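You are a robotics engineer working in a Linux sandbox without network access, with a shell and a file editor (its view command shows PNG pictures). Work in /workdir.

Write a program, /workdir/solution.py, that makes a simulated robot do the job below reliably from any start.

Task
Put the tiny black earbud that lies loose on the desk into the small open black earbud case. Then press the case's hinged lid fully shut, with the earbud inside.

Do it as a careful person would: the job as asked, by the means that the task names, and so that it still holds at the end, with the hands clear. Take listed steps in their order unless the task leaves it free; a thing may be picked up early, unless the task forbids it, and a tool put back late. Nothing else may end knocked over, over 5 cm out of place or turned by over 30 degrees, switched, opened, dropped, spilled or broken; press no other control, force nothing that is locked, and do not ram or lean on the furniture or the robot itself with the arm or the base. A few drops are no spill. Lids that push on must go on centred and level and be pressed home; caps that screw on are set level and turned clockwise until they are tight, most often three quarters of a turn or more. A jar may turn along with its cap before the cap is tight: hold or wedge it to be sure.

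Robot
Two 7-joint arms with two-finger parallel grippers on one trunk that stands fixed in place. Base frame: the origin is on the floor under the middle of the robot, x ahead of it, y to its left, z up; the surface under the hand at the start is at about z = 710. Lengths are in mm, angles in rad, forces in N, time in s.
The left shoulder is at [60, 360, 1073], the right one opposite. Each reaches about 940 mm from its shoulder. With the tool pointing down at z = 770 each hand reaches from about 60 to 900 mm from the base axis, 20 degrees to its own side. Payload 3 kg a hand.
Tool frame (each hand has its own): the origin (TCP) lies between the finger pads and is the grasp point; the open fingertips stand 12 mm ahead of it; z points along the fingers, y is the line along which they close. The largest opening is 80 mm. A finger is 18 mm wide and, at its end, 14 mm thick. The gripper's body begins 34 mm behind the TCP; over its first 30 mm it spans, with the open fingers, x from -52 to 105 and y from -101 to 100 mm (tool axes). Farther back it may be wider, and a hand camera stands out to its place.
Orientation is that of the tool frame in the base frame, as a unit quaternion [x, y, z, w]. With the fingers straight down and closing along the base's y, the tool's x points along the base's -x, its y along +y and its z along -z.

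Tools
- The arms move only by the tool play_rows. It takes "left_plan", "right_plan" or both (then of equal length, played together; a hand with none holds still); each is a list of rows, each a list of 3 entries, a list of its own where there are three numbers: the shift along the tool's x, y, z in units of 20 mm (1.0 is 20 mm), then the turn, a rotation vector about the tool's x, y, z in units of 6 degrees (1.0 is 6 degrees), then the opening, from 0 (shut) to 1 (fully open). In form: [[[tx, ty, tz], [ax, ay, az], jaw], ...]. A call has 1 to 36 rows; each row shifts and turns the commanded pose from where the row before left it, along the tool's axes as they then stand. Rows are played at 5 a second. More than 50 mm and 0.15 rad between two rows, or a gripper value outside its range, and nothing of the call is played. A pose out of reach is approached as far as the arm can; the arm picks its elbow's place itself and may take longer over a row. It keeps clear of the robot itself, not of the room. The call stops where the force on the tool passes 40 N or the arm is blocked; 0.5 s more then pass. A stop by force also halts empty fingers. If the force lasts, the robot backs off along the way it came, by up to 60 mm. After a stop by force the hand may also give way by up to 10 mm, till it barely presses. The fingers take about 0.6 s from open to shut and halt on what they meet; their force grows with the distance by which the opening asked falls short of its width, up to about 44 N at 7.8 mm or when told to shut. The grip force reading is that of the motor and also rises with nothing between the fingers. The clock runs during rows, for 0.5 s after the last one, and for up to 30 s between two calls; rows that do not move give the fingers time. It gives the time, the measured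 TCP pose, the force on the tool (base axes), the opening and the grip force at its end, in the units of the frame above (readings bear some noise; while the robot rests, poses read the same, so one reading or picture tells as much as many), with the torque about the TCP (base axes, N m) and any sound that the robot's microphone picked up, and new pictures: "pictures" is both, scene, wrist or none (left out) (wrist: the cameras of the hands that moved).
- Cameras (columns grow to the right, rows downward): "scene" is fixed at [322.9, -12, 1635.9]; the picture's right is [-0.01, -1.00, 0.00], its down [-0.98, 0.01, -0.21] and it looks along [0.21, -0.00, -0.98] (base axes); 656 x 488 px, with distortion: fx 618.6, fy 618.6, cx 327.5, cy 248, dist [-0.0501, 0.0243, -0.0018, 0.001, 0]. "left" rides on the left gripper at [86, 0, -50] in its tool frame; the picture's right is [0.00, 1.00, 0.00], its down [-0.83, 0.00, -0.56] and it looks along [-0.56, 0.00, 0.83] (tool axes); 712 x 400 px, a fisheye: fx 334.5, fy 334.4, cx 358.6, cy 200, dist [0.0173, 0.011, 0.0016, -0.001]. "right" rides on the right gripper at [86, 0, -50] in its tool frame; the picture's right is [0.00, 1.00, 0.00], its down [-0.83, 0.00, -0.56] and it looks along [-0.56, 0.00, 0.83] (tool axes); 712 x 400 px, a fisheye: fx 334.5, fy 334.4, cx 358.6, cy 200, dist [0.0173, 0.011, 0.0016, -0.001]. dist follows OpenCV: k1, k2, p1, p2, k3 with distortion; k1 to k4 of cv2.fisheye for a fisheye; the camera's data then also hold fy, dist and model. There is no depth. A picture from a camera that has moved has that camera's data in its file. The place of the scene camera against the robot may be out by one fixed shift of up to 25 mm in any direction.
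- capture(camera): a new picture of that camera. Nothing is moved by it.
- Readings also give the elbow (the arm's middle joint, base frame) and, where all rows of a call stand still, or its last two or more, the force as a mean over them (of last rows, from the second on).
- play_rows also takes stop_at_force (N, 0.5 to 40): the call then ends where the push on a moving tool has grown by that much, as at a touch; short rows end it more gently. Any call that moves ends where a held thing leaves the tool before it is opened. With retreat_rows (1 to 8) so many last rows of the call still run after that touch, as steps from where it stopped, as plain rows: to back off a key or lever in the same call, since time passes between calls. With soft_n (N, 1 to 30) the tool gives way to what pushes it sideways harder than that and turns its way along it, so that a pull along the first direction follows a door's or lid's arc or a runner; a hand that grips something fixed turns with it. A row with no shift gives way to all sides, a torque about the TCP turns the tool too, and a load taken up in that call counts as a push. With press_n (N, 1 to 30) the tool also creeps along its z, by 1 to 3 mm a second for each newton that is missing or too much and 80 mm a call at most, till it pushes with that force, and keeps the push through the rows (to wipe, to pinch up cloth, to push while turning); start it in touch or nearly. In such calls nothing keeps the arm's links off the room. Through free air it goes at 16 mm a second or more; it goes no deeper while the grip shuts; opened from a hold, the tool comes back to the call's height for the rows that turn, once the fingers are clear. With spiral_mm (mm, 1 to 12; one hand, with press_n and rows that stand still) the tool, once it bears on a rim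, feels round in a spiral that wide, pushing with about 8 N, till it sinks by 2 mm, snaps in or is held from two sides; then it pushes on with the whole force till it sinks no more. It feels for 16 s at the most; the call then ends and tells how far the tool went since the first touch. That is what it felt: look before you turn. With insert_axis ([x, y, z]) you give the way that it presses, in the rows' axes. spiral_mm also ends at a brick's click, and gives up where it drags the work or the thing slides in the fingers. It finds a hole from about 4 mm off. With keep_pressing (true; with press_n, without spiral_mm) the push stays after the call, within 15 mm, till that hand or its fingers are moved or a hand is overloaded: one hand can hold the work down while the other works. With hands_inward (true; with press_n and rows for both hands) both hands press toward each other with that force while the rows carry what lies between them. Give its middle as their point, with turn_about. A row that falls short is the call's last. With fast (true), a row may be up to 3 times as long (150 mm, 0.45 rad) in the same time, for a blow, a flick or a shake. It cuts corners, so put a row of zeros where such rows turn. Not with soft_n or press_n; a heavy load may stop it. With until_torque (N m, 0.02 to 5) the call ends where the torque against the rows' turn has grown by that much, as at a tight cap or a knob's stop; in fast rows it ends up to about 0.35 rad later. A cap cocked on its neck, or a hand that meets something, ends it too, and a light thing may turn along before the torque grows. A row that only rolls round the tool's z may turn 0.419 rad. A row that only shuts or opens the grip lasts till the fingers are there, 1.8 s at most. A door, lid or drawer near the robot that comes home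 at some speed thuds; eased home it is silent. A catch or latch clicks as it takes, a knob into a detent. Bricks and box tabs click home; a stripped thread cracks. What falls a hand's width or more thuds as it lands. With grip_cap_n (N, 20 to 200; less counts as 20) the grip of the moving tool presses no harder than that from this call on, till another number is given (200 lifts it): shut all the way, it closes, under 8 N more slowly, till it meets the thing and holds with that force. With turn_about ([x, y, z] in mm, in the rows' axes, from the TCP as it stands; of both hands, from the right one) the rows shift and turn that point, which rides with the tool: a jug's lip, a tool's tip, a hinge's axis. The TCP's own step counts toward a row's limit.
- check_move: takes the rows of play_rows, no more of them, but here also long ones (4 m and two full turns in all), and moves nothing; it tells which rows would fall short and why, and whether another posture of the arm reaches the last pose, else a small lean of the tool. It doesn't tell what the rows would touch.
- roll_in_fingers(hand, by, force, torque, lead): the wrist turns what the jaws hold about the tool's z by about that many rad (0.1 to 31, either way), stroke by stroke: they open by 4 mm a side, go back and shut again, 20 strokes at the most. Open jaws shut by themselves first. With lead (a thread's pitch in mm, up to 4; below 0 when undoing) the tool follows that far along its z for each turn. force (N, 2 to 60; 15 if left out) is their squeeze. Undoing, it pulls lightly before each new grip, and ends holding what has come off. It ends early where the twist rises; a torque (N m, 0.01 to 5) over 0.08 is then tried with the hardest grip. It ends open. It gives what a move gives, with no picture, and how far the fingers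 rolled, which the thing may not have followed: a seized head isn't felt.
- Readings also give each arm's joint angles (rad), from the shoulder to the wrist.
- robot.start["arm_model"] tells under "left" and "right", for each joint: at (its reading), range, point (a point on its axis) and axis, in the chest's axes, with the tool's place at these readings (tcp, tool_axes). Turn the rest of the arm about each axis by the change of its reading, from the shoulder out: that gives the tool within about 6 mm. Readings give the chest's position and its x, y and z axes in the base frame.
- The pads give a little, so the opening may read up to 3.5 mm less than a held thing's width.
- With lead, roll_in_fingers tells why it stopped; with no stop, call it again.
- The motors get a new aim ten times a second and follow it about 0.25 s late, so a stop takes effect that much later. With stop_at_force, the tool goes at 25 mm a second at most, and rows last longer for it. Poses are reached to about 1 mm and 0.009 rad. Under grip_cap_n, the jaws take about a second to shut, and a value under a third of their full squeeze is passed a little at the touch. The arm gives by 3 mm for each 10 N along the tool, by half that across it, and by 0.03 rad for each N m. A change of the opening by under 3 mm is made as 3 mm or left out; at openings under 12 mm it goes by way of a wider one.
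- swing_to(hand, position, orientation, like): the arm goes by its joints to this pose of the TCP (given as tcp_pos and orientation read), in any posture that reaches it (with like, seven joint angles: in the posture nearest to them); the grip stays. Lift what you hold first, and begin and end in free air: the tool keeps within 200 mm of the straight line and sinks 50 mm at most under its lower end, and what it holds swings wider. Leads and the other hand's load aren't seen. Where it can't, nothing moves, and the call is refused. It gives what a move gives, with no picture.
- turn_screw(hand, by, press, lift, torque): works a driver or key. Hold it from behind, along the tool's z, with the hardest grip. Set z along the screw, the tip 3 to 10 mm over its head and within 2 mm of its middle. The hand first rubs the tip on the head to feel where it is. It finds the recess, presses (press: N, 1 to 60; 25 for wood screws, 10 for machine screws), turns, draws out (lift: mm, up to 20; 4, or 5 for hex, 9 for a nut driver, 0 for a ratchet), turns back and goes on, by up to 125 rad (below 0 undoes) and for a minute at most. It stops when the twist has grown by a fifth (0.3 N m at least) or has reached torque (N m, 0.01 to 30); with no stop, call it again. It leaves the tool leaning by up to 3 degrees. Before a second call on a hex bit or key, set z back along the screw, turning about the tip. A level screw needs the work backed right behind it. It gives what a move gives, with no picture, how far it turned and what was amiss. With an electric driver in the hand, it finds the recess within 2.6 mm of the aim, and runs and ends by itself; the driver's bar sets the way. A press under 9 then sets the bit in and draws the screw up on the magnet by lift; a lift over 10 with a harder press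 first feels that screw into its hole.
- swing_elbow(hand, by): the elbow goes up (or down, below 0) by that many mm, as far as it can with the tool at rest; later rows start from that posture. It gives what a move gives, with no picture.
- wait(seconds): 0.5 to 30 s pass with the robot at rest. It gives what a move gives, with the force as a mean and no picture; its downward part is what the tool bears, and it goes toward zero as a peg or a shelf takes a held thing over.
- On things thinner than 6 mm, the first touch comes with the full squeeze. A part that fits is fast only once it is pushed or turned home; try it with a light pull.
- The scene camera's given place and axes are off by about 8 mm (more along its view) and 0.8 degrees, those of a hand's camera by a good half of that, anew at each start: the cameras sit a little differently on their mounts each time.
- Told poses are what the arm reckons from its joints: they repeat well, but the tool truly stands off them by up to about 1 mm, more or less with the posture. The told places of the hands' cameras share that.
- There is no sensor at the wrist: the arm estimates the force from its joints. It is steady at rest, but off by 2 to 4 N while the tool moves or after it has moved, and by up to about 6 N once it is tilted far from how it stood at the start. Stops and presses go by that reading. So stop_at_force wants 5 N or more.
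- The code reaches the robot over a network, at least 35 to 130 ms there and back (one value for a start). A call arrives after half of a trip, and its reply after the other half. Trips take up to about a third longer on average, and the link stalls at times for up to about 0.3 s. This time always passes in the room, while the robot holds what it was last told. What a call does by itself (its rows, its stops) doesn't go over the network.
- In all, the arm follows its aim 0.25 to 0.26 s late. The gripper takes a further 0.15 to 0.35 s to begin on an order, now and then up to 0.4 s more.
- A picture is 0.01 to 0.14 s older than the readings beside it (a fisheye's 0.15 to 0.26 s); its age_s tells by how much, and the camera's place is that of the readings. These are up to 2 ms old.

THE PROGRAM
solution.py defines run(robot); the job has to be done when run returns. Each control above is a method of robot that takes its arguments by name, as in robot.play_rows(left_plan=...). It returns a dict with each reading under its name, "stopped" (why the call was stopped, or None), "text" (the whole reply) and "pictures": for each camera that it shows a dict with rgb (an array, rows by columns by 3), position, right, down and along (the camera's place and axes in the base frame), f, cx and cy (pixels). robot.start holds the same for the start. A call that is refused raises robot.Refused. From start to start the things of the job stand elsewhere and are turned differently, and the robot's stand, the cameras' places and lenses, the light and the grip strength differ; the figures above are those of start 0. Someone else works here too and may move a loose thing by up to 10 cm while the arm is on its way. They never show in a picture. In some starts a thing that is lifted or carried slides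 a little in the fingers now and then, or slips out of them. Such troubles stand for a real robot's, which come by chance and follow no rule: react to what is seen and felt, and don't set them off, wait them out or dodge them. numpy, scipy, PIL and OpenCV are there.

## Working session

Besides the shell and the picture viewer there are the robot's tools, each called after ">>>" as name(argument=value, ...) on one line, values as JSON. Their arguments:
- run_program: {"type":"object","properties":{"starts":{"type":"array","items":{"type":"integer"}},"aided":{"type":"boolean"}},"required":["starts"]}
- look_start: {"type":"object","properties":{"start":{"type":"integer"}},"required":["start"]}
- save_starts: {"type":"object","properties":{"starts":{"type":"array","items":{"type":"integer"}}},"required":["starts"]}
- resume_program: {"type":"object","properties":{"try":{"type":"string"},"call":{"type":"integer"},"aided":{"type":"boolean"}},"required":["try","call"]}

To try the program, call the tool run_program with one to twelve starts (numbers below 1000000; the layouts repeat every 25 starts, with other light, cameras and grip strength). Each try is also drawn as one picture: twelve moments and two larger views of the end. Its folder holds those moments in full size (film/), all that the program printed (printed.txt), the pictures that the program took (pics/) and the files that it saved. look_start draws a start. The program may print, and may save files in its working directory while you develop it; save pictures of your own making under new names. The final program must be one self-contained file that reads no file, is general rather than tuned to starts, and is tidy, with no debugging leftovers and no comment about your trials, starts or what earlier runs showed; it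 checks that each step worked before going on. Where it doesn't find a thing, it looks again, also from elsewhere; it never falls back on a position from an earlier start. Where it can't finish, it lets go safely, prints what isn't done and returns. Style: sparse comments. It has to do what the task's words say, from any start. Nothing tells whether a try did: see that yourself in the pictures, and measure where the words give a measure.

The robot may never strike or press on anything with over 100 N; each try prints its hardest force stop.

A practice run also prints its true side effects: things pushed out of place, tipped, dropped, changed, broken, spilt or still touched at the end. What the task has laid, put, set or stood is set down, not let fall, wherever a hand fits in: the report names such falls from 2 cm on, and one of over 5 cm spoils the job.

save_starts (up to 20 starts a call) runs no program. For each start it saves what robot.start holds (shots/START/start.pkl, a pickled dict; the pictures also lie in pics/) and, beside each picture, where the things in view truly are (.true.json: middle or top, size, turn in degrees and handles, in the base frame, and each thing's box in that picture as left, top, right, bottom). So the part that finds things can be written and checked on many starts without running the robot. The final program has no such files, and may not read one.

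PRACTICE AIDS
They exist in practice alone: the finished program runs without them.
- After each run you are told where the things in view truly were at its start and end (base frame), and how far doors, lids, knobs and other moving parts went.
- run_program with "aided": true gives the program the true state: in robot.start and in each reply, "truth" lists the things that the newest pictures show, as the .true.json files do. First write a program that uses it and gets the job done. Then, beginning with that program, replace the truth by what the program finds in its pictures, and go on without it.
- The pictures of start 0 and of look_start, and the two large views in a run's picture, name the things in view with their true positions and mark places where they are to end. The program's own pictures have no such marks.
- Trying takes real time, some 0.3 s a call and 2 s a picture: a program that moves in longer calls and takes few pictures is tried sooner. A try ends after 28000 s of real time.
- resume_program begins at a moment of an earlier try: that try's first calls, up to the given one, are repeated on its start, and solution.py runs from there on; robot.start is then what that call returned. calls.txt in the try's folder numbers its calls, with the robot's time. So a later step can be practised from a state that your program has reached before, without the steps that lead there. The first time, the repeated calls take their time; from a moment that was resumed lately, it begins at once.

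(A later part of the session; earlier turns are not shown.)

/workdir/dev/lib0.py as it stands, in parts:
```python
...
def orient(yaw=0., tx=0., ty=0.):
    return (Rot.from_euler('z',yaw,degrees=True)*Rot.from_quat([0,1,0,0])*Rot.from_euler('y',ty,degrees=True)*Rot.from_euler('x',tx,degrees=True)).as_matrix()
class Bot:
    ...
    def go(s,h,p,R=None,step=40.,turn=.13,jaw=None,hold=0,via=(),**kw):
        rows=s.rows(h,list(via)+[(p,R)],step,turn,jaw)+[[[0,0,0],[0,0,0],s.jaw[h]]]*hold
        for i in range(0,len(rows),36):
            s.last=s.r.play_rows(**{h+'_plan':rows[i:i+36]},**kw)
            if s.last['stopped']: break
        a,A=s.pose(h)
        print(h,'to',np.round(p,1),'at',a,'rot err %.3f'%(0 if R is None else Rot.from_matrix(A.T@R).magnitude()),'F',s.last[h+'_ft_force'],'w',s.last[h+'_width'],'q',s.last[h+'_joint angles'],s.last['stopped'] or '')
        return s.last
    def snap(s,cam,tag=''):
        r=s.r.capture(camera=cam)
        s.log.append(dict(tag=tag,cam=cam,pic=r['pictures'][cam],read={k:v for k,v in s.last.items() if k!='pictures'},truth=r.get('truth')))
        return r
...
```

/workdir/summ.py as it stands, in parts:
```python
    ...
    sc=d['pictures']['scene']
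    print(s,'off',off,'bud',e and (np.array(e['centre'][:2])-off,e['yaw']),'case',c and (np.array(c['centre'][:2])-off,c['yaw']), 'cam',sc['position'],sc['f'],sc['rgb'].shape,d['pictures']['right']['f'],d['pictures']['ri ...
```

View /workdir/runs/004_start0/film.png

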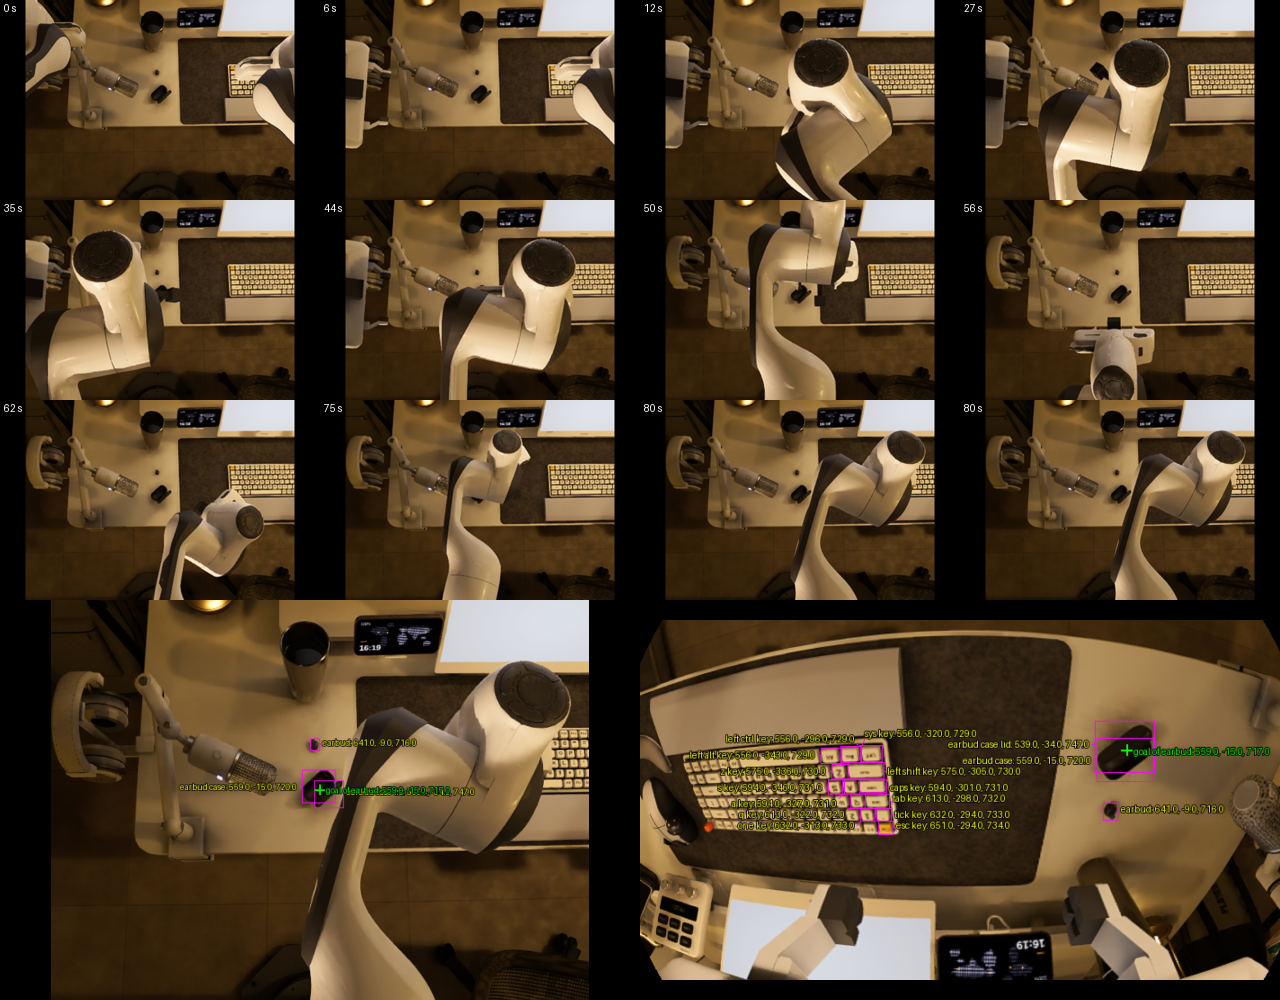

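```bash
cd /workdir/dev; cp ../runs/004_start0/log.pkl log1.pkl; cat > cam.py <<'E'
import numpy as np, cv2, pickle
from scipy.spatial.transform import Rotation as Rot
def axes(p): return np.array([p['right'],p['down'],p['along']],float)
def project(p,P):
    P=np.asarray(P,float); c=(P-p['position'])@axes(p).T
    x,y,z=c[...,0],c[...,1],c[...,2]; k=p['dist']
    if p['model']=='fisheye':
        r=np.hypot(x,y)+1e-9; t=np.arctan2(r,z); t2=t*t
        s=t*(1+t2*(k[0]+t2*(k[1]+t2*(k[2]+t2*k[3]))))/r
        u,v=x*s,y*s
    else:
        x=x/z;y=y/z;r2=x*x+y*y; s=1+r2*(k[0]+r2*(k[1]+r2*k[4]))
        u=x*s+2*k[2]*x*y+k[3]*(r2+2*x*x); v=y*s+k[2]*(r2+2*y*y)+2*k[3]*x*y
    return np.stack([p['cx']+p['f']*u,p['cy']+p['fy']*v],-1)
def rays(p,uv):
    uv=np.asarray(uv,float).reshape(-1,1,2); K=np.array([[p['f'],0,p['cx']],[0,p['fy'],p['cy']],[0,0,1]])
    n=(cv2.fisheye.undistortPoints(uv,K,np.array(p['dist'],float)) if p['model']=='fisheye' else cv2.undistortPoints(uv,K,np.array(p['dist'],float))).reshape(-1,2)
    d=np.c_[n,np.ones(len(n))]@axes(p); return d/np.linalg.norm(d,axis=1,keepdims=True)
def sample(p,P,interp=cv2.INTER_CUBIC):
    uv=project(p,P).astype(np.float32); return cv2.remap(p['rgb'],uv[...,0],uv[...,1],interp)
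def gam(im,g=.6): return (255*(im/255.)**g).astype(np.uint8)
def save(n,im): cv2.imwrite(n,im[...,::-1])
def tool(e,h='right'): return np.array(e['read'][h+'_tcp_pos']),Rot.from_quat(e['read'][h+'_orientation']).as_matrix()
E
cat > v1.py <<'E'
from cam import *
L=pickle.load(open('log1.pkl','rb')); D={e['tag']:e for e in L}
ims=[]
for tag,ax in [('h0',0),('n90',1),('h90',1),('h-90',1)]:
    e=D[tag]; p,R=tool(e); s=2.
    a,z=np.meshgrid(np.arange(-130,130,1/s),np.arange(-200,30,1/s))
    P=p+a[...,None]*R[:,ax]+z[...,None]*R[:,2]
    im=gam(sample(e['pic'],P)).copy()
    for g in range(-120,130,20):
        cv2.line(im,(int((g+130)*s),0),(int((g+130)*s),8),(0,255,0)); cv2.putText(im,str(g),(int((g+130)*s)-10,20),0,.33,(0,255,0))
        for h in range(-180,30,20): cv2.circle(im,(int((g+130)*s),int((h+200)*s)),1,(0,255,0))
    for h in range(-180,30,20): cv2.putText(im,str(h),(0,int((h+200)*s)+3),0,.33,(0,255,0))
    ims.append(im); print(tag,(e['pic']['position']-p)@R)
save('/tmp/a.png',np.vstack([np.hstack(ims[:2]),np.hstack(ims[2:])]))
E
python3 v1.py
```

```text
h0 [  0.8 310.2 -47.6]
n90 [-220.17001936    0.26259572  -19.25704077]
h90 [-310.49842597   -1.35642117  -47.09763895]
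h-90 [ 3.10465801e+02 -3.00000000e-01 -4.78784523e+01]
```

View /tmp/a.png

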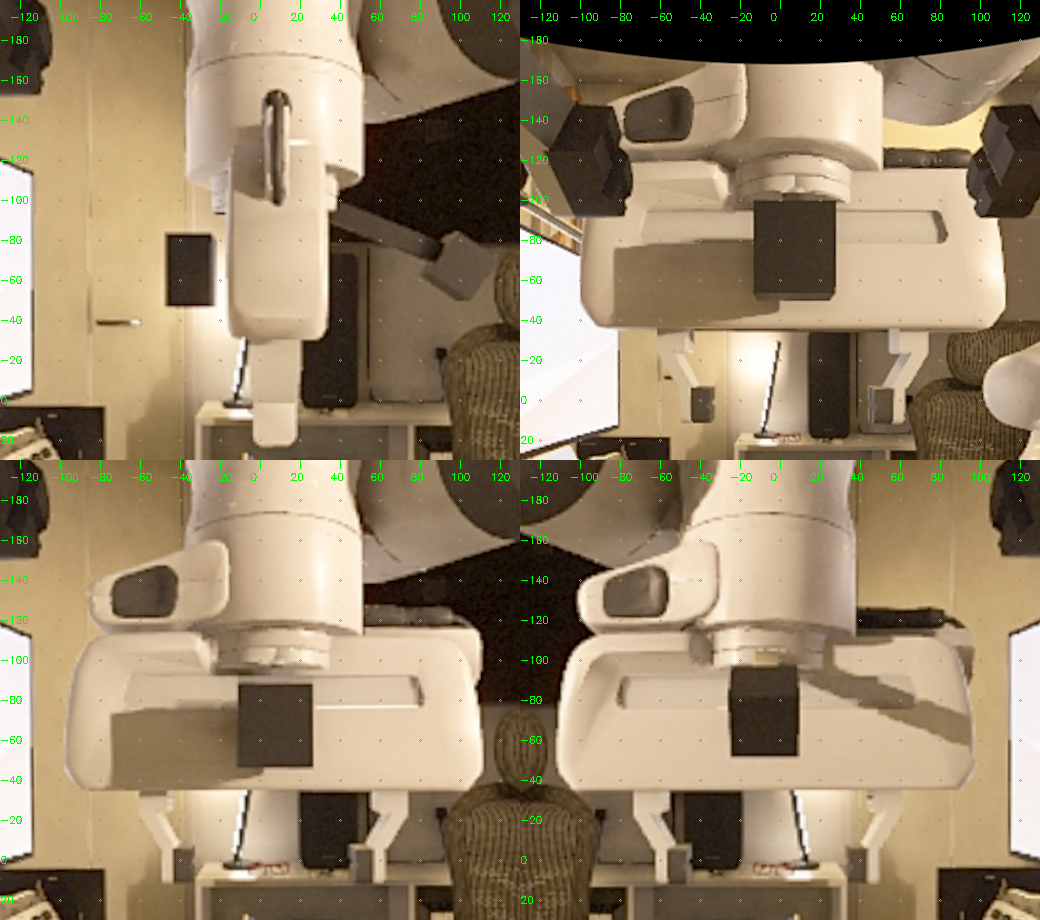

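```bash
cd /workdir/dev; cat > v2.py <<'E'
from cam import *
L=pickle.load(open('log1.pkl','rb')); E=[e for e in L if e['tag']=='env']
ims=[gam(E[i]['pic']['rgb']) for i in [0,2,4,5,7,9,11,14]]
save('/tmp/a.png',np.vstack([np.hstack(ims[i:i+2]) for i in range(0,8,2)]))
E
python3 v2.py
```

```text
(no output)
```

View /tmp/a.png

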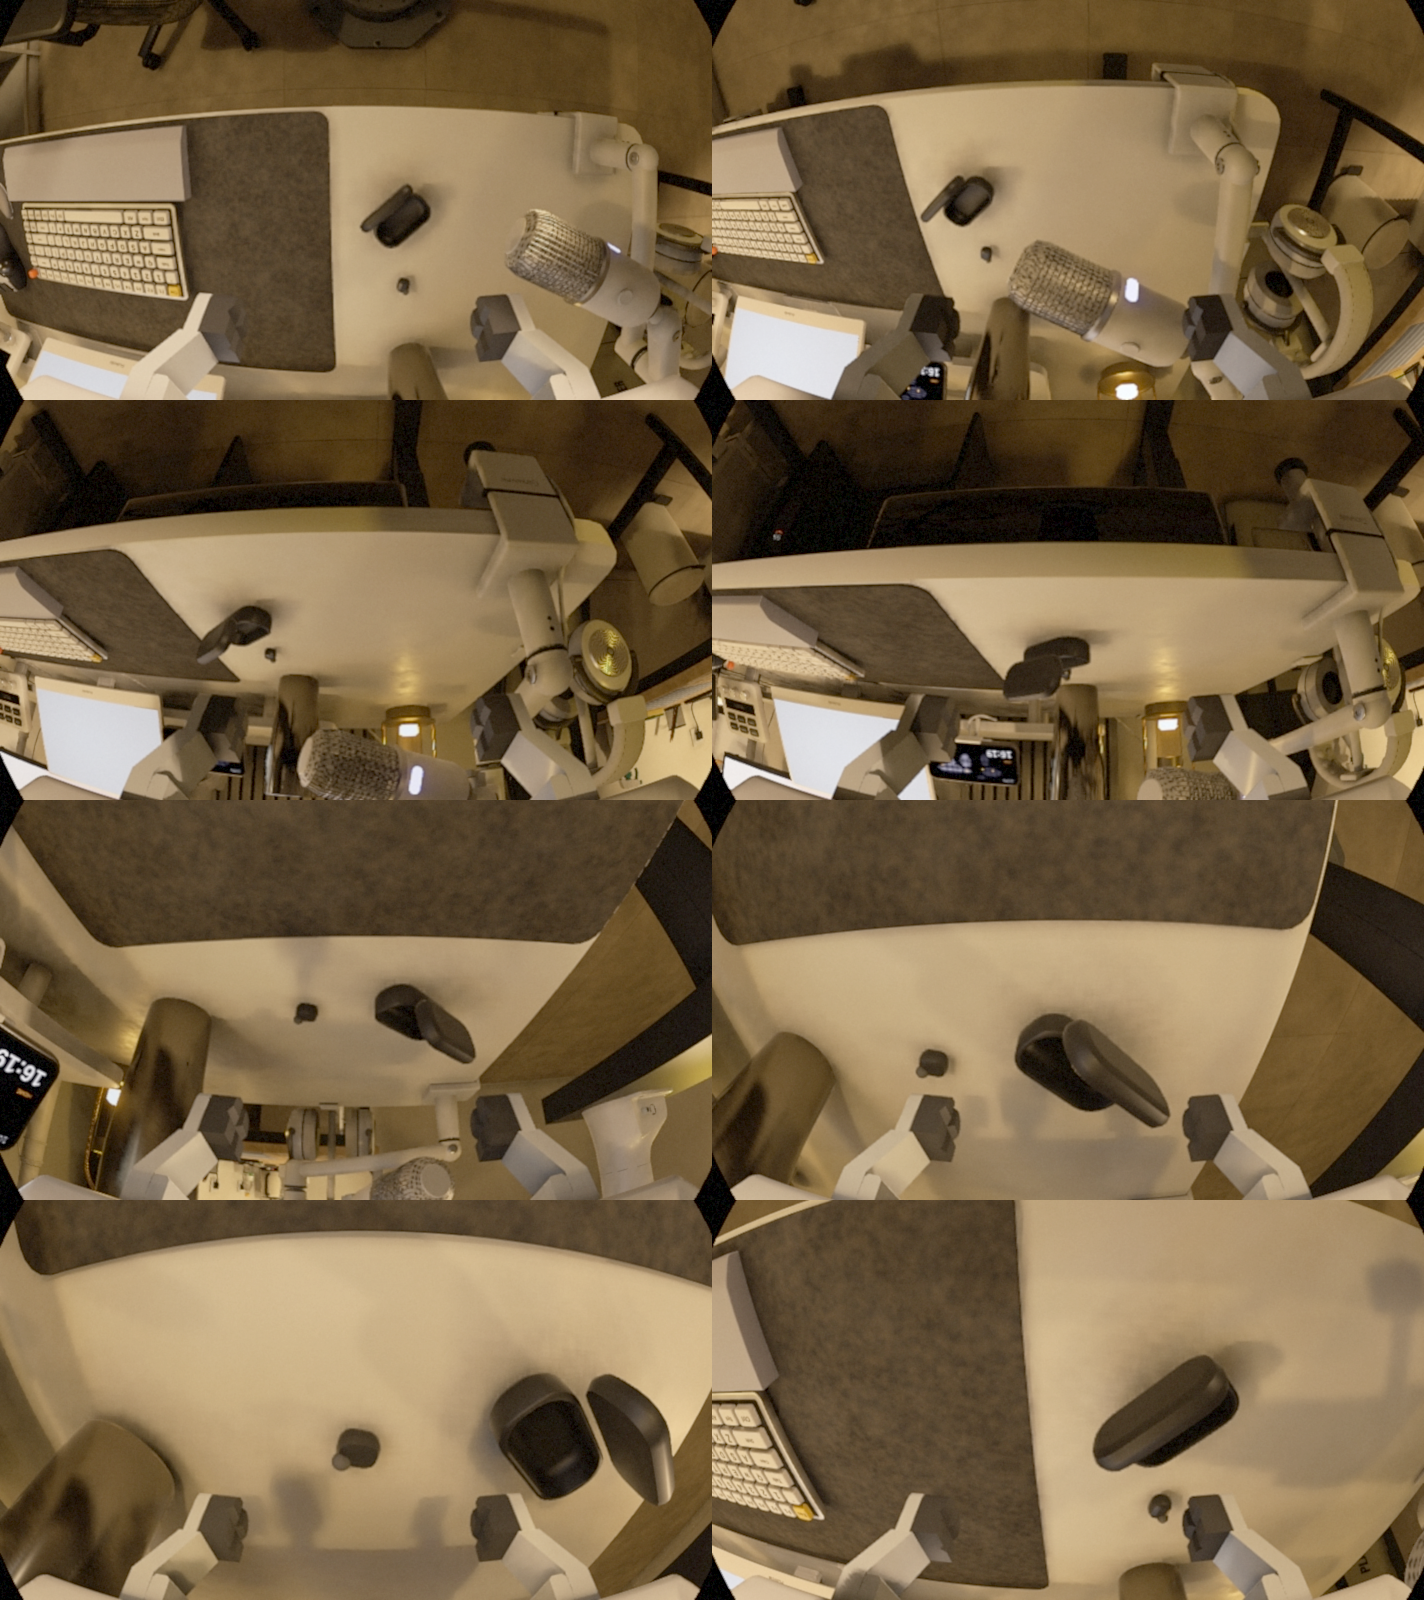

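```bash
cd /workdir/dev; cat > v3.py <<'E'
from cam import *
L=pickle.load(open('log1.pkl','rb')); E=[e for e in L if e['tag']=='env']; D={e['tag']:e for e in L}
def crop(p,P,w,out=350):
    d=np.array(P)-p['position']; d/=np.linalg.norm(d); r=np.cross(d,[0,0,1.]); r/=np.linalg.norm(r); u=np.cross(d,r)
    a,b=np.meshgrid(np.linspace(-w,w,out),np.linspace(-w,w,out))
    return gam(sample(p,np.array(P)+a[...,None]*r+b[...,None]*u),.45)
r1=[crop(E[i]['pic'],[555,-20,733],55) for i in [5,9,11,13]]
r2=[crop(E[i]['pic'],[641,-9,716],20) for i in [7,9,11,12]]
r3=[gam(D[t]['pic']['rgb'][225:400,183:533].repeat(2,0).repeat(2,1)) for t in ['shut','quarter']]
save('/tmp/a.png',np.vstack([np.hstack(r1),np.hstack(r2),np.hstack(r3)]))
E
python3 v3.py
```

```text
(no output)
```

View /tmp/a.png

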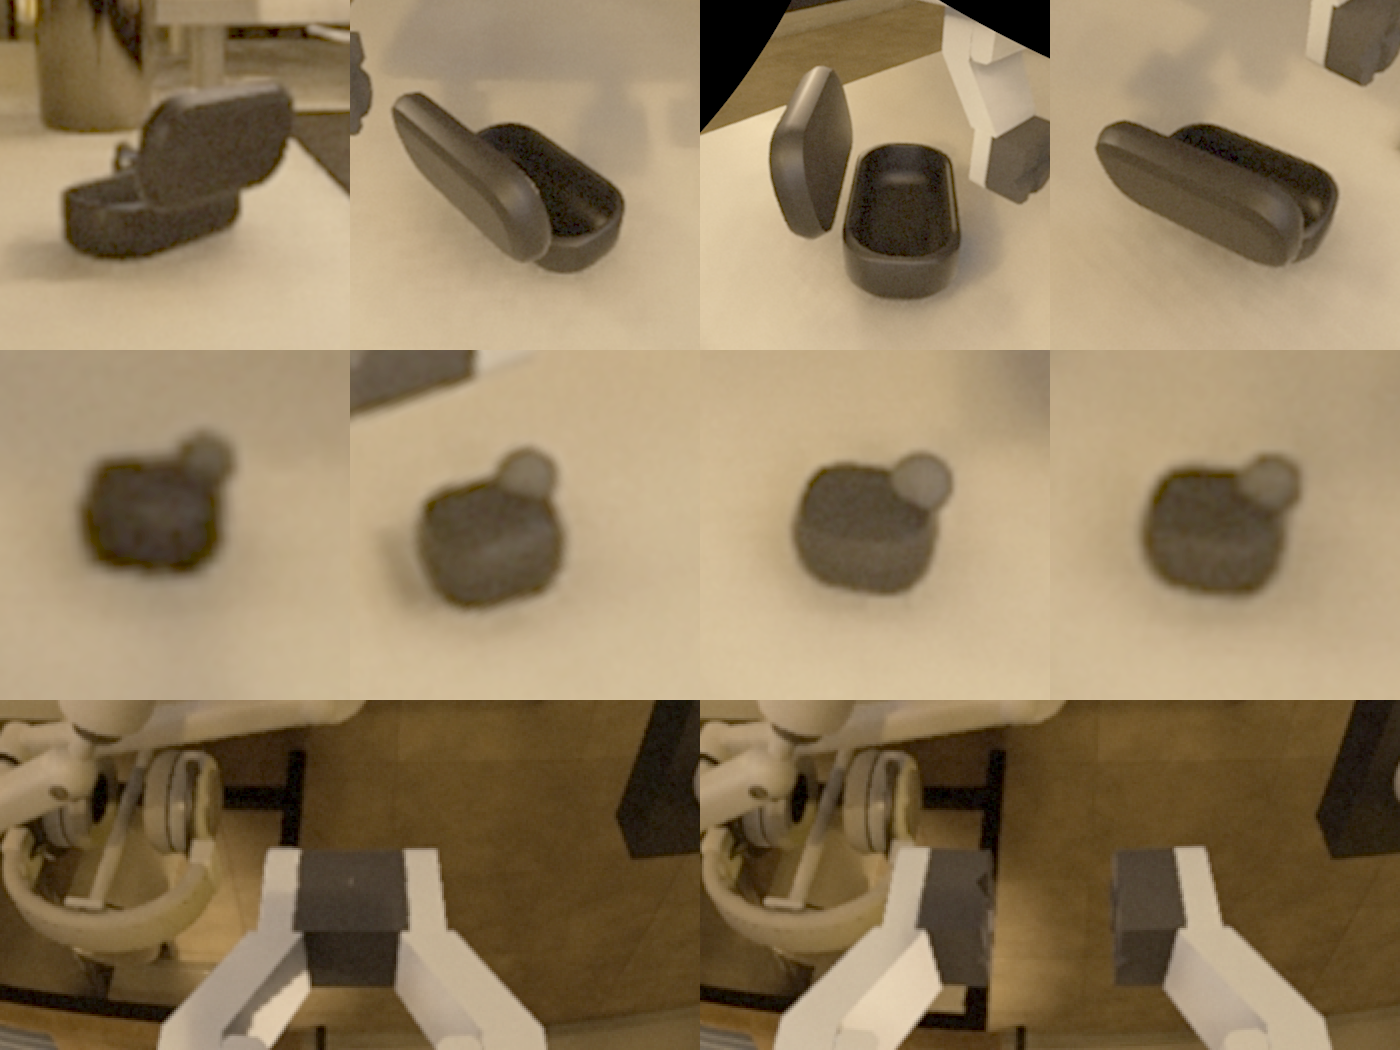

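```bash
cd /workdir/dev; cat > v4.py <<'E'
from cam import *
L=pickle.load(open('log1.pkl','rb')); E=[e for e in L if e['tag']=='env']
d=np.array([-0.389,-0.895,-0.23]); c=np.array([564,124,860.])
CYL=[(c+d*88,c-d*72,30,30),(c-d*72,c-d*110,12,12),([610,215,888],[690,259,884],15,15),([475,232,800],[690,259,825],13,13),([475,232,720],[475,232,812],16,16),([690,259,812],[690,259,900],17,17),([761,6,710],[761,6,882],30,41)]
BOX=[([440,195,710],[505,265,728]),([445,-985,710],[745,-88,713]),([779,-925,790],[1135,55,800]),([440,-1000,690],[1140,305,710])]
def draw(p):
    im=gam(p['rgb']).copy()
    def line(P,col):
        uv=project(p,P); ok=((P-p['position'])@p['along'])>5
        for i in range(len(P)-1):
            if ok[i] and ok[i+1]: cv2.line(im,tuple((uv[i]*16).astype(int)),tuple((uv[i+1]*16).astype(int)),col,1,cv2.LINE_AA,4)
    for a,b,r0,r1 in CYL:
        a=np.array(a,float);b=np.array(b,float);w=(b-a)/np.linalg.norm(b-a); u=np.cross(w,a-p['position']);u/=np.linalg.norm(u);v=np.cross(w,u)
        t=np.linspace(0,6.283,30)[:,None]
        line(a+r0*(np.cos(t)*u+np.sin(t)*v),(0,255,0));line(b+r1*(np.cos(t)*u+np.sin(t)*v),(0,255,0))
        for s in(1,-1): line(np.linspace(a+s*r0*u,b+s*r1*u,20),(0,255,0))
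    for lo,hi in BOX:
        for z in (hi[2],):
            C=np.array([[lo[0],lo[1],z],[hi[0],lo[1],z],[hi[0],hi[1],z],[lo[0],hi[1],z],[lo[0],lo[1],z]],float)
            for i in range(4): line(np.linspace(C[i],C[i+1],60),(0,200,255))
    return im
if __name__=='__main__':
    ims=[draw(E[i]['pic']) for i in [0,1,3,4]]
    S=[pickle.load(open(f'../shots/{s}/start.pkl','rb'))['pictures']['scene'] for s in(23,1)]
    b=np.hstack([np.pad(draw(p),((0,0),(0,56),(0,0))) for p in S])
    save('/tmp/a.png',np.vstack([np.hstack(ims[i:i+2]) for i in range(0,4,2)]+[b]))
E
python3 v4.py
```

```text
(no output)
```

View /tmp/a.png

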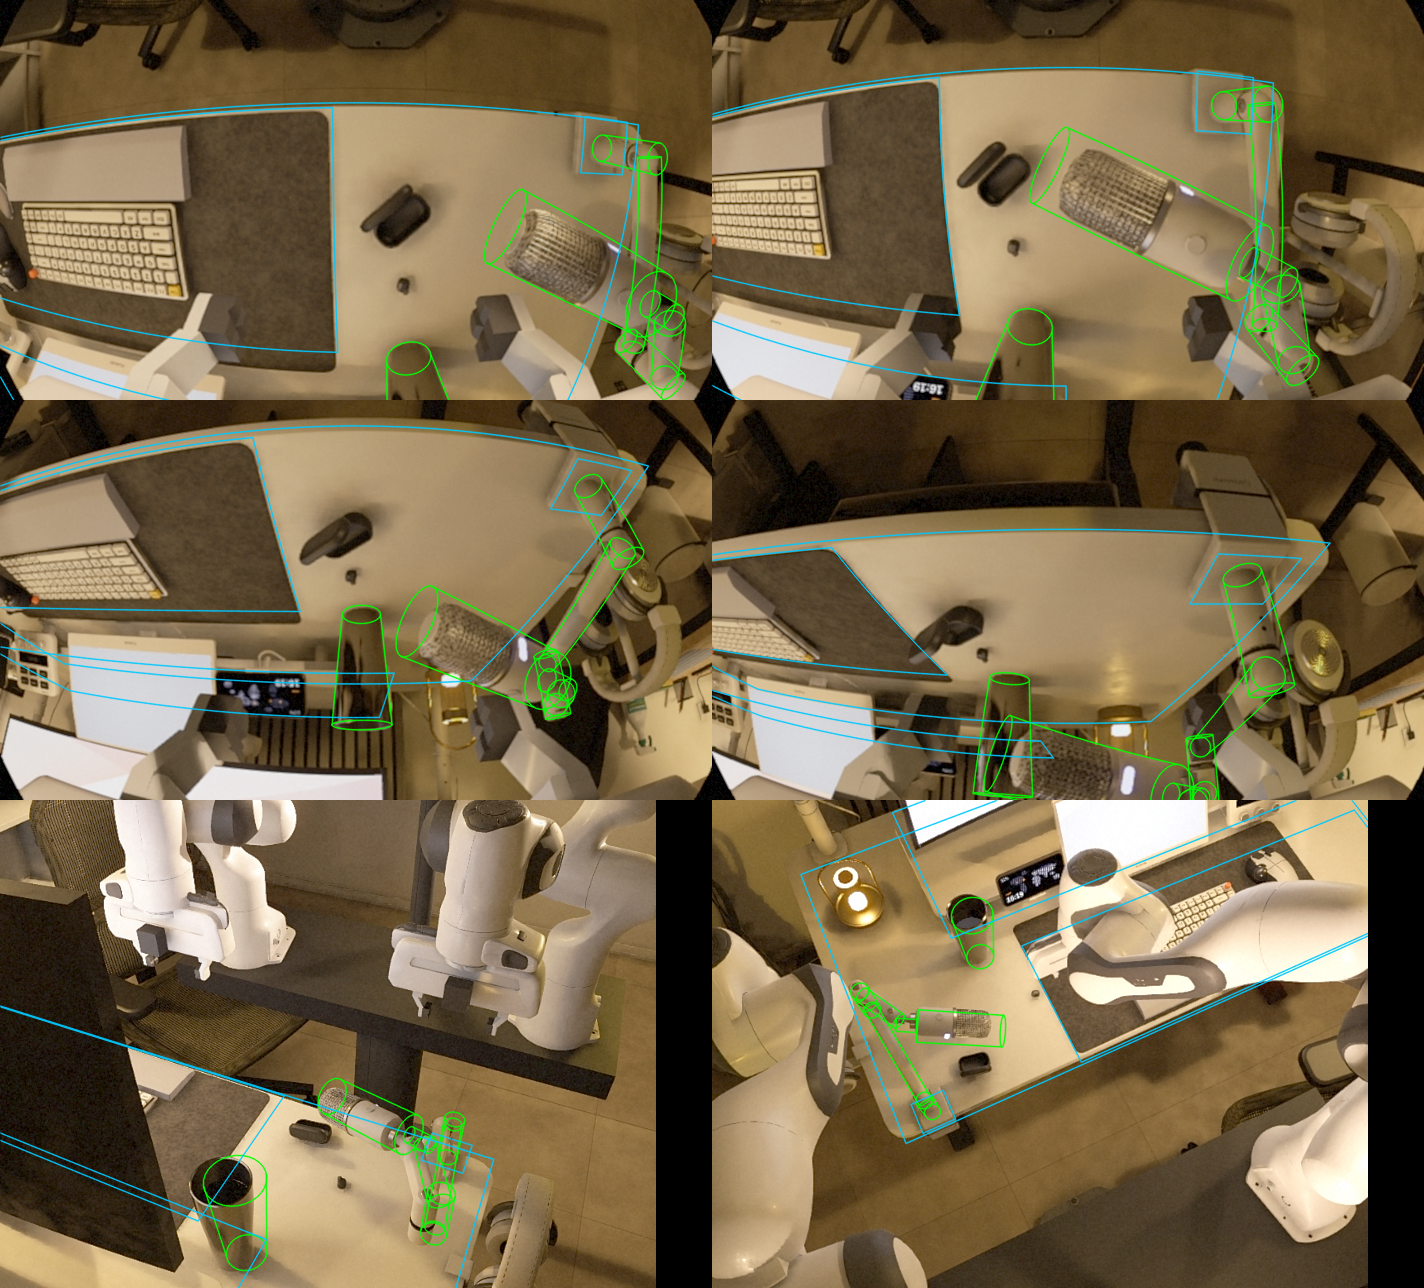

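```bash
cd /workdir/dev; cat > e2.py <<'E'
def T(r):
    D={t['name']:t for t in r['truth']}
    c=D.get('earbud case');l=D.get('earbud case lid')
    print('   case',c and (c['centre'],c['yaw'],c['tilt']),'lid',l and l['now'], [x for x in r['text'].split('\n') if 'sound' in x or 'click' in x or 'heard' in x])
    return D
def run(robot):
    b=Bot(robot)
    D=T(robot.start); c=np.array(D['earbud case']['centre']); a=np.radians(D['earbud case']['yaw'])
    u=np.array([np.cos(a),np.sin(a),0]); v=np.array([-u[1],u[0],0]); c[2]=0
    R=orient(np.degrees(a)+90)
    P=lambda s,z: c+s*v+[0,0,z]
    b.go('right',P(-40,900),R,jaw=0.,hold=2)
    b.go('right',P(55,800),R,via=[(P(-40,800),R)],hold=1); T(b.snap('right'))
    b.go('right',P(52,766),R,hold=1); T(b.snap('right'))
    for s in [46,42,38,34,30,26,22,18,14,10,6,2,-2]:
        r=b.go('right',P(s,766),R,hold=2); T(r); T(b.snap('right'))
    b.go('right',P(-2,800),R,hold=3); T(b.snap('right'))
    b.go('right',P(-5,766),R,hold=1)
    for z in [762,758,755,753,751,750,749,748,747]:
        r=b.go('right',P(-5,z),R,hold=2); T(r); T(b.snap('right'))
    b.go('right',P(-2,800),R,hold=3); T(b.snap('right'))
    b.save()
E
cat lib0.py e2.py > ../solution.py
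```

```text
(no output)
```

>>> run_program(starts=[24], aided=true)

```text
start 24: the program ran to its end; ended at 38 s after 54 calls; force stops 1, the hardest at 42 N; side effects: none; picture: runs/005_start24/film.png
truly, at the start (base frame, mm): earbud middle [576.0, -40.0, 716.0], turned -55.0 degrees; earbud case middle [505.0, -117.0, 720.0], turned -12.0 degrees; earbud case lid middle [511.0, -90.0, 747.0], turned to 100.0 degrees (shut 0.0, open 100.0); microphone forearm middle [656.0, 190.0, 884.0], turned to -0.0 degrees (shut -40.0, open 60.0); microphone mute button middle [571.0, 90.0, 893.0], slid to -0.0 (shut 0.0, open 2.0); microphone middle [564.0, 74.0, 860.0], turned to -0.0 degrees (shut -10.0, open 45.0); microphone arm middle [585.0, 196.0, 813.0], turned to 0.0 degrees (shut -50.0, open 15.0); left ctrl key middle [556.0, -346.0, 729.0], slid to -0.0 (shut 0.0, open 3.0); sys key middle [556.0, -370.0, 729.0], slid to -0.0 (shut 0.0, open 3.0); steel tumbler middle [761.0, -44.0, 796.0], turned -90.0 degrees; left shift key middle [575.0, -355.0, 730.0], slid to -0.0 (shut 0.0, open 3.0); left alt key middle [556.0, -393.0, 729.0], slid to -0.0 (shut 0.0, open 3.0); caps key middle [594.0, -351.0, 731.0], slid to -0.0 (shut 0.0, open 3.0); z key middle [575.0, -386.0, 730.0], slid to -0.0 (shut 0.0, open 3.0); headset middle [650.0, 335.0, 801.0], turned -90.0 degrees; a key middle [594.0, -377.0, 731.0], slid to -0.0 (shut 0.0, open 3.0)
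truly, at the end (base frame, mm): earbud middle [576.0, -40.0, 716.0], turned -55.0 degrees; earbud case middle [505.0, -118.0, 720.0], turned -11.0 degrees; earbud case lid middle [505.0, -118.0, 736.0], turned to -0.0 degrees (shut 0.0, open 100.0); microphone forearm middle [656.0, 190.0, 884.0], turned to -0.0 degrees (shut -40.0, open 60.0); microphone mute button middle [571.0, 90.0, 893.0], slid to -0.0 (shut 0.0, open 2.0); microphone middle [564.0, 74.0, 860.0], turned to -0.0 degrees (shut -10.0, open 45.0); microphone arm middle [585.0, 196.0, 813.0], turned to 0.0 degrees (shut -50.0, open 15.0); left ctrl key middle [556.0, -346.0, 729.0], slid to -0.0 (shut 0.0, open 3.0); left shift key middle [575.0, -356.0, 730.0], slid to -0.0 (shut 0.0, open 3.0); caps key middle [594.0, -351.0, 731.0], slid to -0.0 (shut 0.0, open 3.0); tab key middle [613.0, -348.0, 732.0], slid to -0.0 (shut 0.0, open 3.0); sys key middle [556.0, -370.0, 729.0], slid to -0.0 (shut 0.0, open 3.0); tick key middle [632.0, -344.0, 733.0], slid to -0.0 (shut 0.0, open 3.0); steel tumbler middle [761.0, -44.0, 796.0], turned -90.0 degrees; esc key middle [651.0, -344.0, 734.0], slid to -0.0 (shut 0.0, open 3.0); a key middle [594.0, -377.0, 731.0], slid to -0.0 (shut 0.0, open 3.0)
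truly, parts that move: earbud case lid turns from 0 (shut) to 100 (open) degrees: 100 at the start, -0 to 100 on the way, -0 at the end; microphone forearm turns from -40 (shut) to 60 (open) degrees: -0 at the start, -0 to -0 on the way, -0 at the end; microphone mute button slides from 0 (shut) to 2 (open) mm: -0 at the start, -0 to -0 on the way, -0 at the end; microphone turns from -10 (shut) to 45 (open) degrees: -0 at the start, -0 to -0 on the way, -0 at the end; microphone arm turns from -50 (shut) to 15 (open) degrees: 0 at the start, 0 to 0 on the way, 0 at the end; left ctrl key slides from 0 (shut) to 3 (open) mm: -0 at the start, -0 to -0 on the way, -0 at the end; sys key slides from 0 (shut) to 3 (open) mm: -0 at the start, -0 to -0 on the way, -0 at the end; left shift key slides from 0 (shut) to 3 (open) mm: -0 at the start, -0 to -0 on the way, -0 at the end
.0], -10.0, 0) lid 12.7 []
right to [ 504.  -121.9  758. ] at [ 503.4 -121.5  757.8] rot err 0.002 F [-1.2, 1.3, 1.1] w 0.0 q [0.349, 0.513, 0.113, 2.337, -0.194, 0.298, -0.726] 
   case ([504.0, -117.0, 720.0], -10.0, 0) lid 0.1 ['heard: click']
   case ([504.0, -117.0, 720.0], -10.0, 0) lid 0.1 []
right to [ 504.  -121.9  755. ] at [ 504.4 -122.2  755.3] rot err 0.002 F [-1.5, 1.4, 0.9] w 0.0 q [0.351, 0.522, 0.112, 2.334, -0.195, 0.297, -0.726] 
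   case ([504.0, -117.0, 720.0], -10.0, 0) lid 0.1 []
   case ([504.0, -117.0, 720.0], -10.0, 0) lid 0.1 []
right to [ 504.  -121.9  753. ] at [ 503.3 -121.6  754.2] rot err 0.000 F [-1.4, 0.7, 3.0] w 0.0 q [0.353, 0.524, 0.112, 2.334, -0.197, 0.291, -0.724] 
   case ([504.0, -117.0, 720.0], -10.0, 0) lid -0.0 []
   case ([504.0, -117.0, 720.0], -10.0, 0) lid -0.0 []
right to [ 504.  -121.9  751. ] at [ 504.5 -121.6  753.9] rot err 0.000 F [-2.6, 0.9, 11.2] w 0.0 q [0.351, 0.527, 0.112, 2.33, -0.197, 0.291, -0.726] 
   case ([505.0, -117.0, 720.0], -10.0, 0) lid -0.0 []
   case ([505.0, -117.0, 720.0], -10.0, 0) lid -0.0 []
right to [ 504.  -121.9  750. ] at [ 504.7 -121.6  753.7] rot err 0.008 F [-3.3, -0.7, 20.1] w 0.0 q [0.353, 0.527, 0.11, 2.334, -0.199, 0.281, -0.724] 
   case ([506.0, -117.0, 720.0], -10.0, 0) lid -0.0 []
   case ([506.0, -117.0, 720.0], -10.0, 0) lid -0.0 []
right to [ 504.  -121.9  749. ] at [ 504.9 -121.2  753.7] rot err 0.005 F [-4.0, -0.9, 31.0] w 0.0 q [0.353, 0.529, 0.108, 2.33, -0.201, 0.286, -0.723] 
   case ([506.0, -116.0, 720.0], -10.0, 0) lid -0.0 []
   case ([506.0, -116.0, 720.0], -10.0, 0) lid -0.0 []
right to [ 504.  -121.9  748. ] at [ 506.3 -121.2  754. ] rot err 0.011 F [-2.5, 2.2, 3.4] w 9.0 q [0.351, 0.527, 0.11, 2.33, -0.202, 0.283, -0.723] stopped in row 2 (right hand): the force on the tool passed its limit at 42 N (the readings are from after the stop); the commanded pose is now the measured one
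   case ([504.0, -117.0, 720.0], -10.0, 0) lid -0.0 []
   case ([508.0, -118.0, 720.0], -11.0, 0) lid -0.0 []
right to [ 504.  -121.9  747. ] at [ 506.2 -121.   753.6] rot err 0.006 F [-0.3, -0.7, 19.2] w 0.3 q [0.351, 0.529, 0.112, 2.327, -0.201, 0.29, -0.723] 
   case ([508.0, -118.0, 720.0], -11.0, 0) lid -0.0 []
   case ([508.0, -118.0, 720.0], -11.0, 0) lid -0.0 []
right to [ 504.6 -119.   800. ] at [ 502.5 -120.2  792.2] rot err 0.007 F [-0.8, 2.3, 0.7] w 0.0 q [0.312, 0.421, 0.159, 2.361, -0.164, 0.377, -0.75] 
   case ([505.0, -118.0, 720.0], -11.0, 0) lid -0.0 []
```

```bash
cd /workdir/runs; d=$(ls -d *start24 | tail -1); echo $d; sed 's/ q \[.*//; s/rot err//; s/right to//' $d/printed.txt
```

```text
005_start24
   case ([505.0, -117.0, 720.0], -12.0, 0) lid 100.0 []
 [ 496.7 -156.1  900. ] at [ 496.5 -156.1  899.7]  0.006 F [-0.4, 1.1, -1.1] w 0.0
 [516.4 -63.2 800. ] at [515.6 -62.9 800. ]  0.008 F [1.3, 2.0, -1.0] w 0.0
   case ([505.0, -117.0, 720.0], -12.0, 0) lid 100.0 []
 [515.8 -66.1 766. ] at [516.2 -66.8 766.3]  0.006 F [0.0, 1.6, -0.2] w 0.0
   case ([505.0, -117.0, 720.0], -12.0, 0) lid 100.0 []
 [514.6 -72.  766. ] at [515.3 -71.9 765.7]  0.006 F [-0.5, 1.6, 0.5] w 0.0
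   case ([505.0, -117.0, 720.0], -12.0, 0) lid 100.0 []
   case ([505.0, -117.0, 720.0], -12.0, 0) lid 100.0 []
 [513.7 -75.9 766. ] at [513.3 -75.8 765.7]  0.006 F [-0.2, 2.6, 0.6] w 0.0
   case ([505.0, -118.0, 720.0], -12.0, 0) lid 96.1 []
   case ([505.0, -118.0, 720.0], -12.0, 0) lid 96.1 []
 [512.9 -79.8 766. ] at [513.3 -79.8 765.8]  0.004 F [-1.9, 1.9, -0.3] w 0.0
   case ([505.0, -118.0, 720.0], -11.0, 0) lid 89.8 []
   case ([505.0, -118.0, 720.0], -11.0, 0) lid 89.8 []
 [512.1 -83.7 766. ] at [511.8 -83.7 766.9]  0.004 F [-1.9, 2.0, -0.3] w 0.0
   case ([504.0, -118.0, 720.0], -11.0, 0) lid 80.6 []
   case ([504.0, -118.0, 720.0], -11.0, 0) lid 80.6 []
 [511.2 -87.7 766. ] at [511.  -87.5 766. ]  0.006 F [-0.2, 1.3, -1.5] w 0.0
   case ([504.0, -118.0, 720.0], -11.0, 0) lid 68.4 []
   case ([504.0, -118.0, 720.0], -11.0, 0) lid 68.4 []
 [510.4 -91.6 766. ] at [510.9 -91.8 766.1]  0.005 F [-0.2, 2.4, -0.7] w 0.0
   case ([504.0, -118.0, 720.0], -11.0, 0) lid 58.7 []
   case ([504.0, -118.0, 720.0], -11.0, 0) lid 58.7 []
 [509.6 -95.5 766. ] at [509.3 -96.  765.4]  0.010 F [-1.2, 1.2, 0.6] w 0.0
   case ([504.0, -118.0, 720.0], -11.0, 0) lid 49.1 []
   case ([504.0, -118.0, 720.0], -11.0, 0) lid 49.1 []
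 [508.7 -99.4 766. ] at [508.8 -99.  766. ]  0.005 F [-0.9, 0.9, -0.7] w 0.0
   case ([504.0, -118.0, 720.0], -11.0, 0) lid 44.5 []
   case ([504.0, -118.0, 720.0], -11.0, 0) lid 44.5 []
 [ 507.9 -103.3  766. ] at [ 507.8 -103.3  766. ]  0.006 F [-0.3, 2.6, -1.1] w 0.0
   case ([504.0, -118.0, 720.0], -11.0, 0) lid 36.8 []
   case ([504.0, -118.0, 720.0], -11.0, 0) lid 36.8 []
 [ 507.1 -107.2  766. ] at [ 507.  -106.6  766.1]  0.005 F [-0.4, 2.8, -0.9] w 0.0
   case ([504.0, -118.0, 720.0], -11.0, 0) lid 32.1 []
   case ([504.0, -118.0, 720.0], -11.0, 0) lid 32.1 []
 [ 506.2 -111.1  766. ] at [ 506.  -111.6  766.2]  0.005 F [-0.6, 2.3, 0.1] w 0.0
   case ([504.0, -118.0, 720.0], -11.0, 0) lid 27.1 []
   case ([504.0, -118.0, 720.0], -11.0, 0) lid 27.1 []
 [ 505.4 -115.   766. ] at [ 505.5 -115.5  766. ]  0.009 F [0.1, 1.4, 0.3] w 0.0
   case ([504.0, -118.0, 720.0], -11.0, 0) lid 23.8 []
   case ([504.0, -118.0, 720.0], -11.0, 0) lid 23.8 []
 [ 504.6 -119.   766. ] at [ 504.6 -118.7  765.8]  0.003 F [0.0, 2.6, 0.8] w 0.0
   case ([504.0, -118.0, 720.0], -11.0, 0) lid 21.7 []
   case ([504.0, -118.0, 720.0], -11.0, 0) lid 21.7 []
 [ 504.6 -119.   800. ] at [ 504.5 -118.7  799.7]  0.002 F [-0.1, 1.9, -2.0] w 0.0
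   case ([504.0, -118.0, 720.0], -11.0, 0) lid 21.7 []
 [ 504.  -121.9  766. ] at [ 504.2 -121.8  766.1]  0.002 F [-0.2, 2.0, 0.0] w 0.0
 [ 504.  -121.9  762. ] at [ 504.5 -122.   762.2]  0.002 F [-1.8, 2.3, -0.1] w 0.0
   case ([504.0, -117.0, 720.0], -10.0, 0) lid 12.7 []
   case ([504.0, -117.0, 720.0], -10.0, 0) lid 12.7 []
 [ 504.  -121.9  758. ] at [ 503.4 -121.5  757.8]  0.002 F [-1.2, 1.3, 1.1] w 0.0
   case ([504.0, -117.0, 720.0], -10.0, 0) lid 0.1 ['heard: click']
   case ([504.0, -117.0, 720.0], -10.0, 0) lid 0.1 []
 [ 504.  -121.9  755. ] at [ 504.4 -122.2  755.3]  0.002 F [-1.5, 1.4, 0.9] w 0.0
   case ([504.0, -117.0, 720.0], -10.0, 0) lid 0.1 []
   case ([504.0, -117.0, 720.0], -10.0, 0) lid 0.1 []
 [ 504.  -121.9  753. ] at [ 503.3 -121.6  754.2]  0.000 F [-1.4, 0.7, 3.0] w 0.0
   case ([504.0, -117.0, 720.0], -10.0, 0) lid -0.0 []
   case ([504.0, -117.0, 720.0], -10.0, 0) lid -0.0 []
 [ 504.  -121.9  751. ] at [ 504.5 -121.6  753.9]  0.000 F [-2.6, 0.9, 11.2] w 0.0
   case ([505.0, -117.0, 720.0], -10.0, 0) lid -0.0 []
   case ([505.0, -117.0, 720.0], -10.0, 0) lid -0.0 []
 [ 504.  -121.9  750. ] at [ 504.7 -121.6  753.7]  0.008 F [-3.3, -0.7, 20.1] w 0.0
   case ([506.0, -117.0, 720.0], -10.0, 0) lid -0.0 []
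   case ([506.0, -117.0, 720.0], -10.0, 0) lid -0.0 []
 [ 504.  -121.9  749. ] at [ 504.9 -121.2  753.7]  0.005 F [-4.0, -0.9, 31.0] w 0.0
   case ([506.0, -116.0, 720.0], -10.0, 0) lid -0.0 []
   case ([506.0, -116.0, 720.0], -10.0, 0) lid -0.0 []
 [ 504.  -121.9  748. ] at [ 506.3 -121.2  754. ]  0.011 F [-2.5, 2.2, 3.4] w 9.0
   case ([504.0, -117.0, 720.0], -10.0, 0) lid -0.0 []
   case ([508.0, -118.0, 720.0], -11.0, 0) lid -0.0 []
 [ 504.  -121.9  747. ] at [ 506.2 -121.   753.6]  0.006 F [-0.3, -0.7, 19.2] w 0.3
   case ([508.0, -118.0, 720.0], -11.0, 0) lid -0.0 []
   case ([508.0, -118.0, 720.0], -11.0, 0) lid -0.0 []
 [ 504.6 -119.   800. ] at [ 502.5 -120.2  792.2]  0.007 F [-0.8, 2.3, 0.7] w 0.0
   case ([505.0, -118.0, 720.0], -11.0, 0) lid -0.0 []
```

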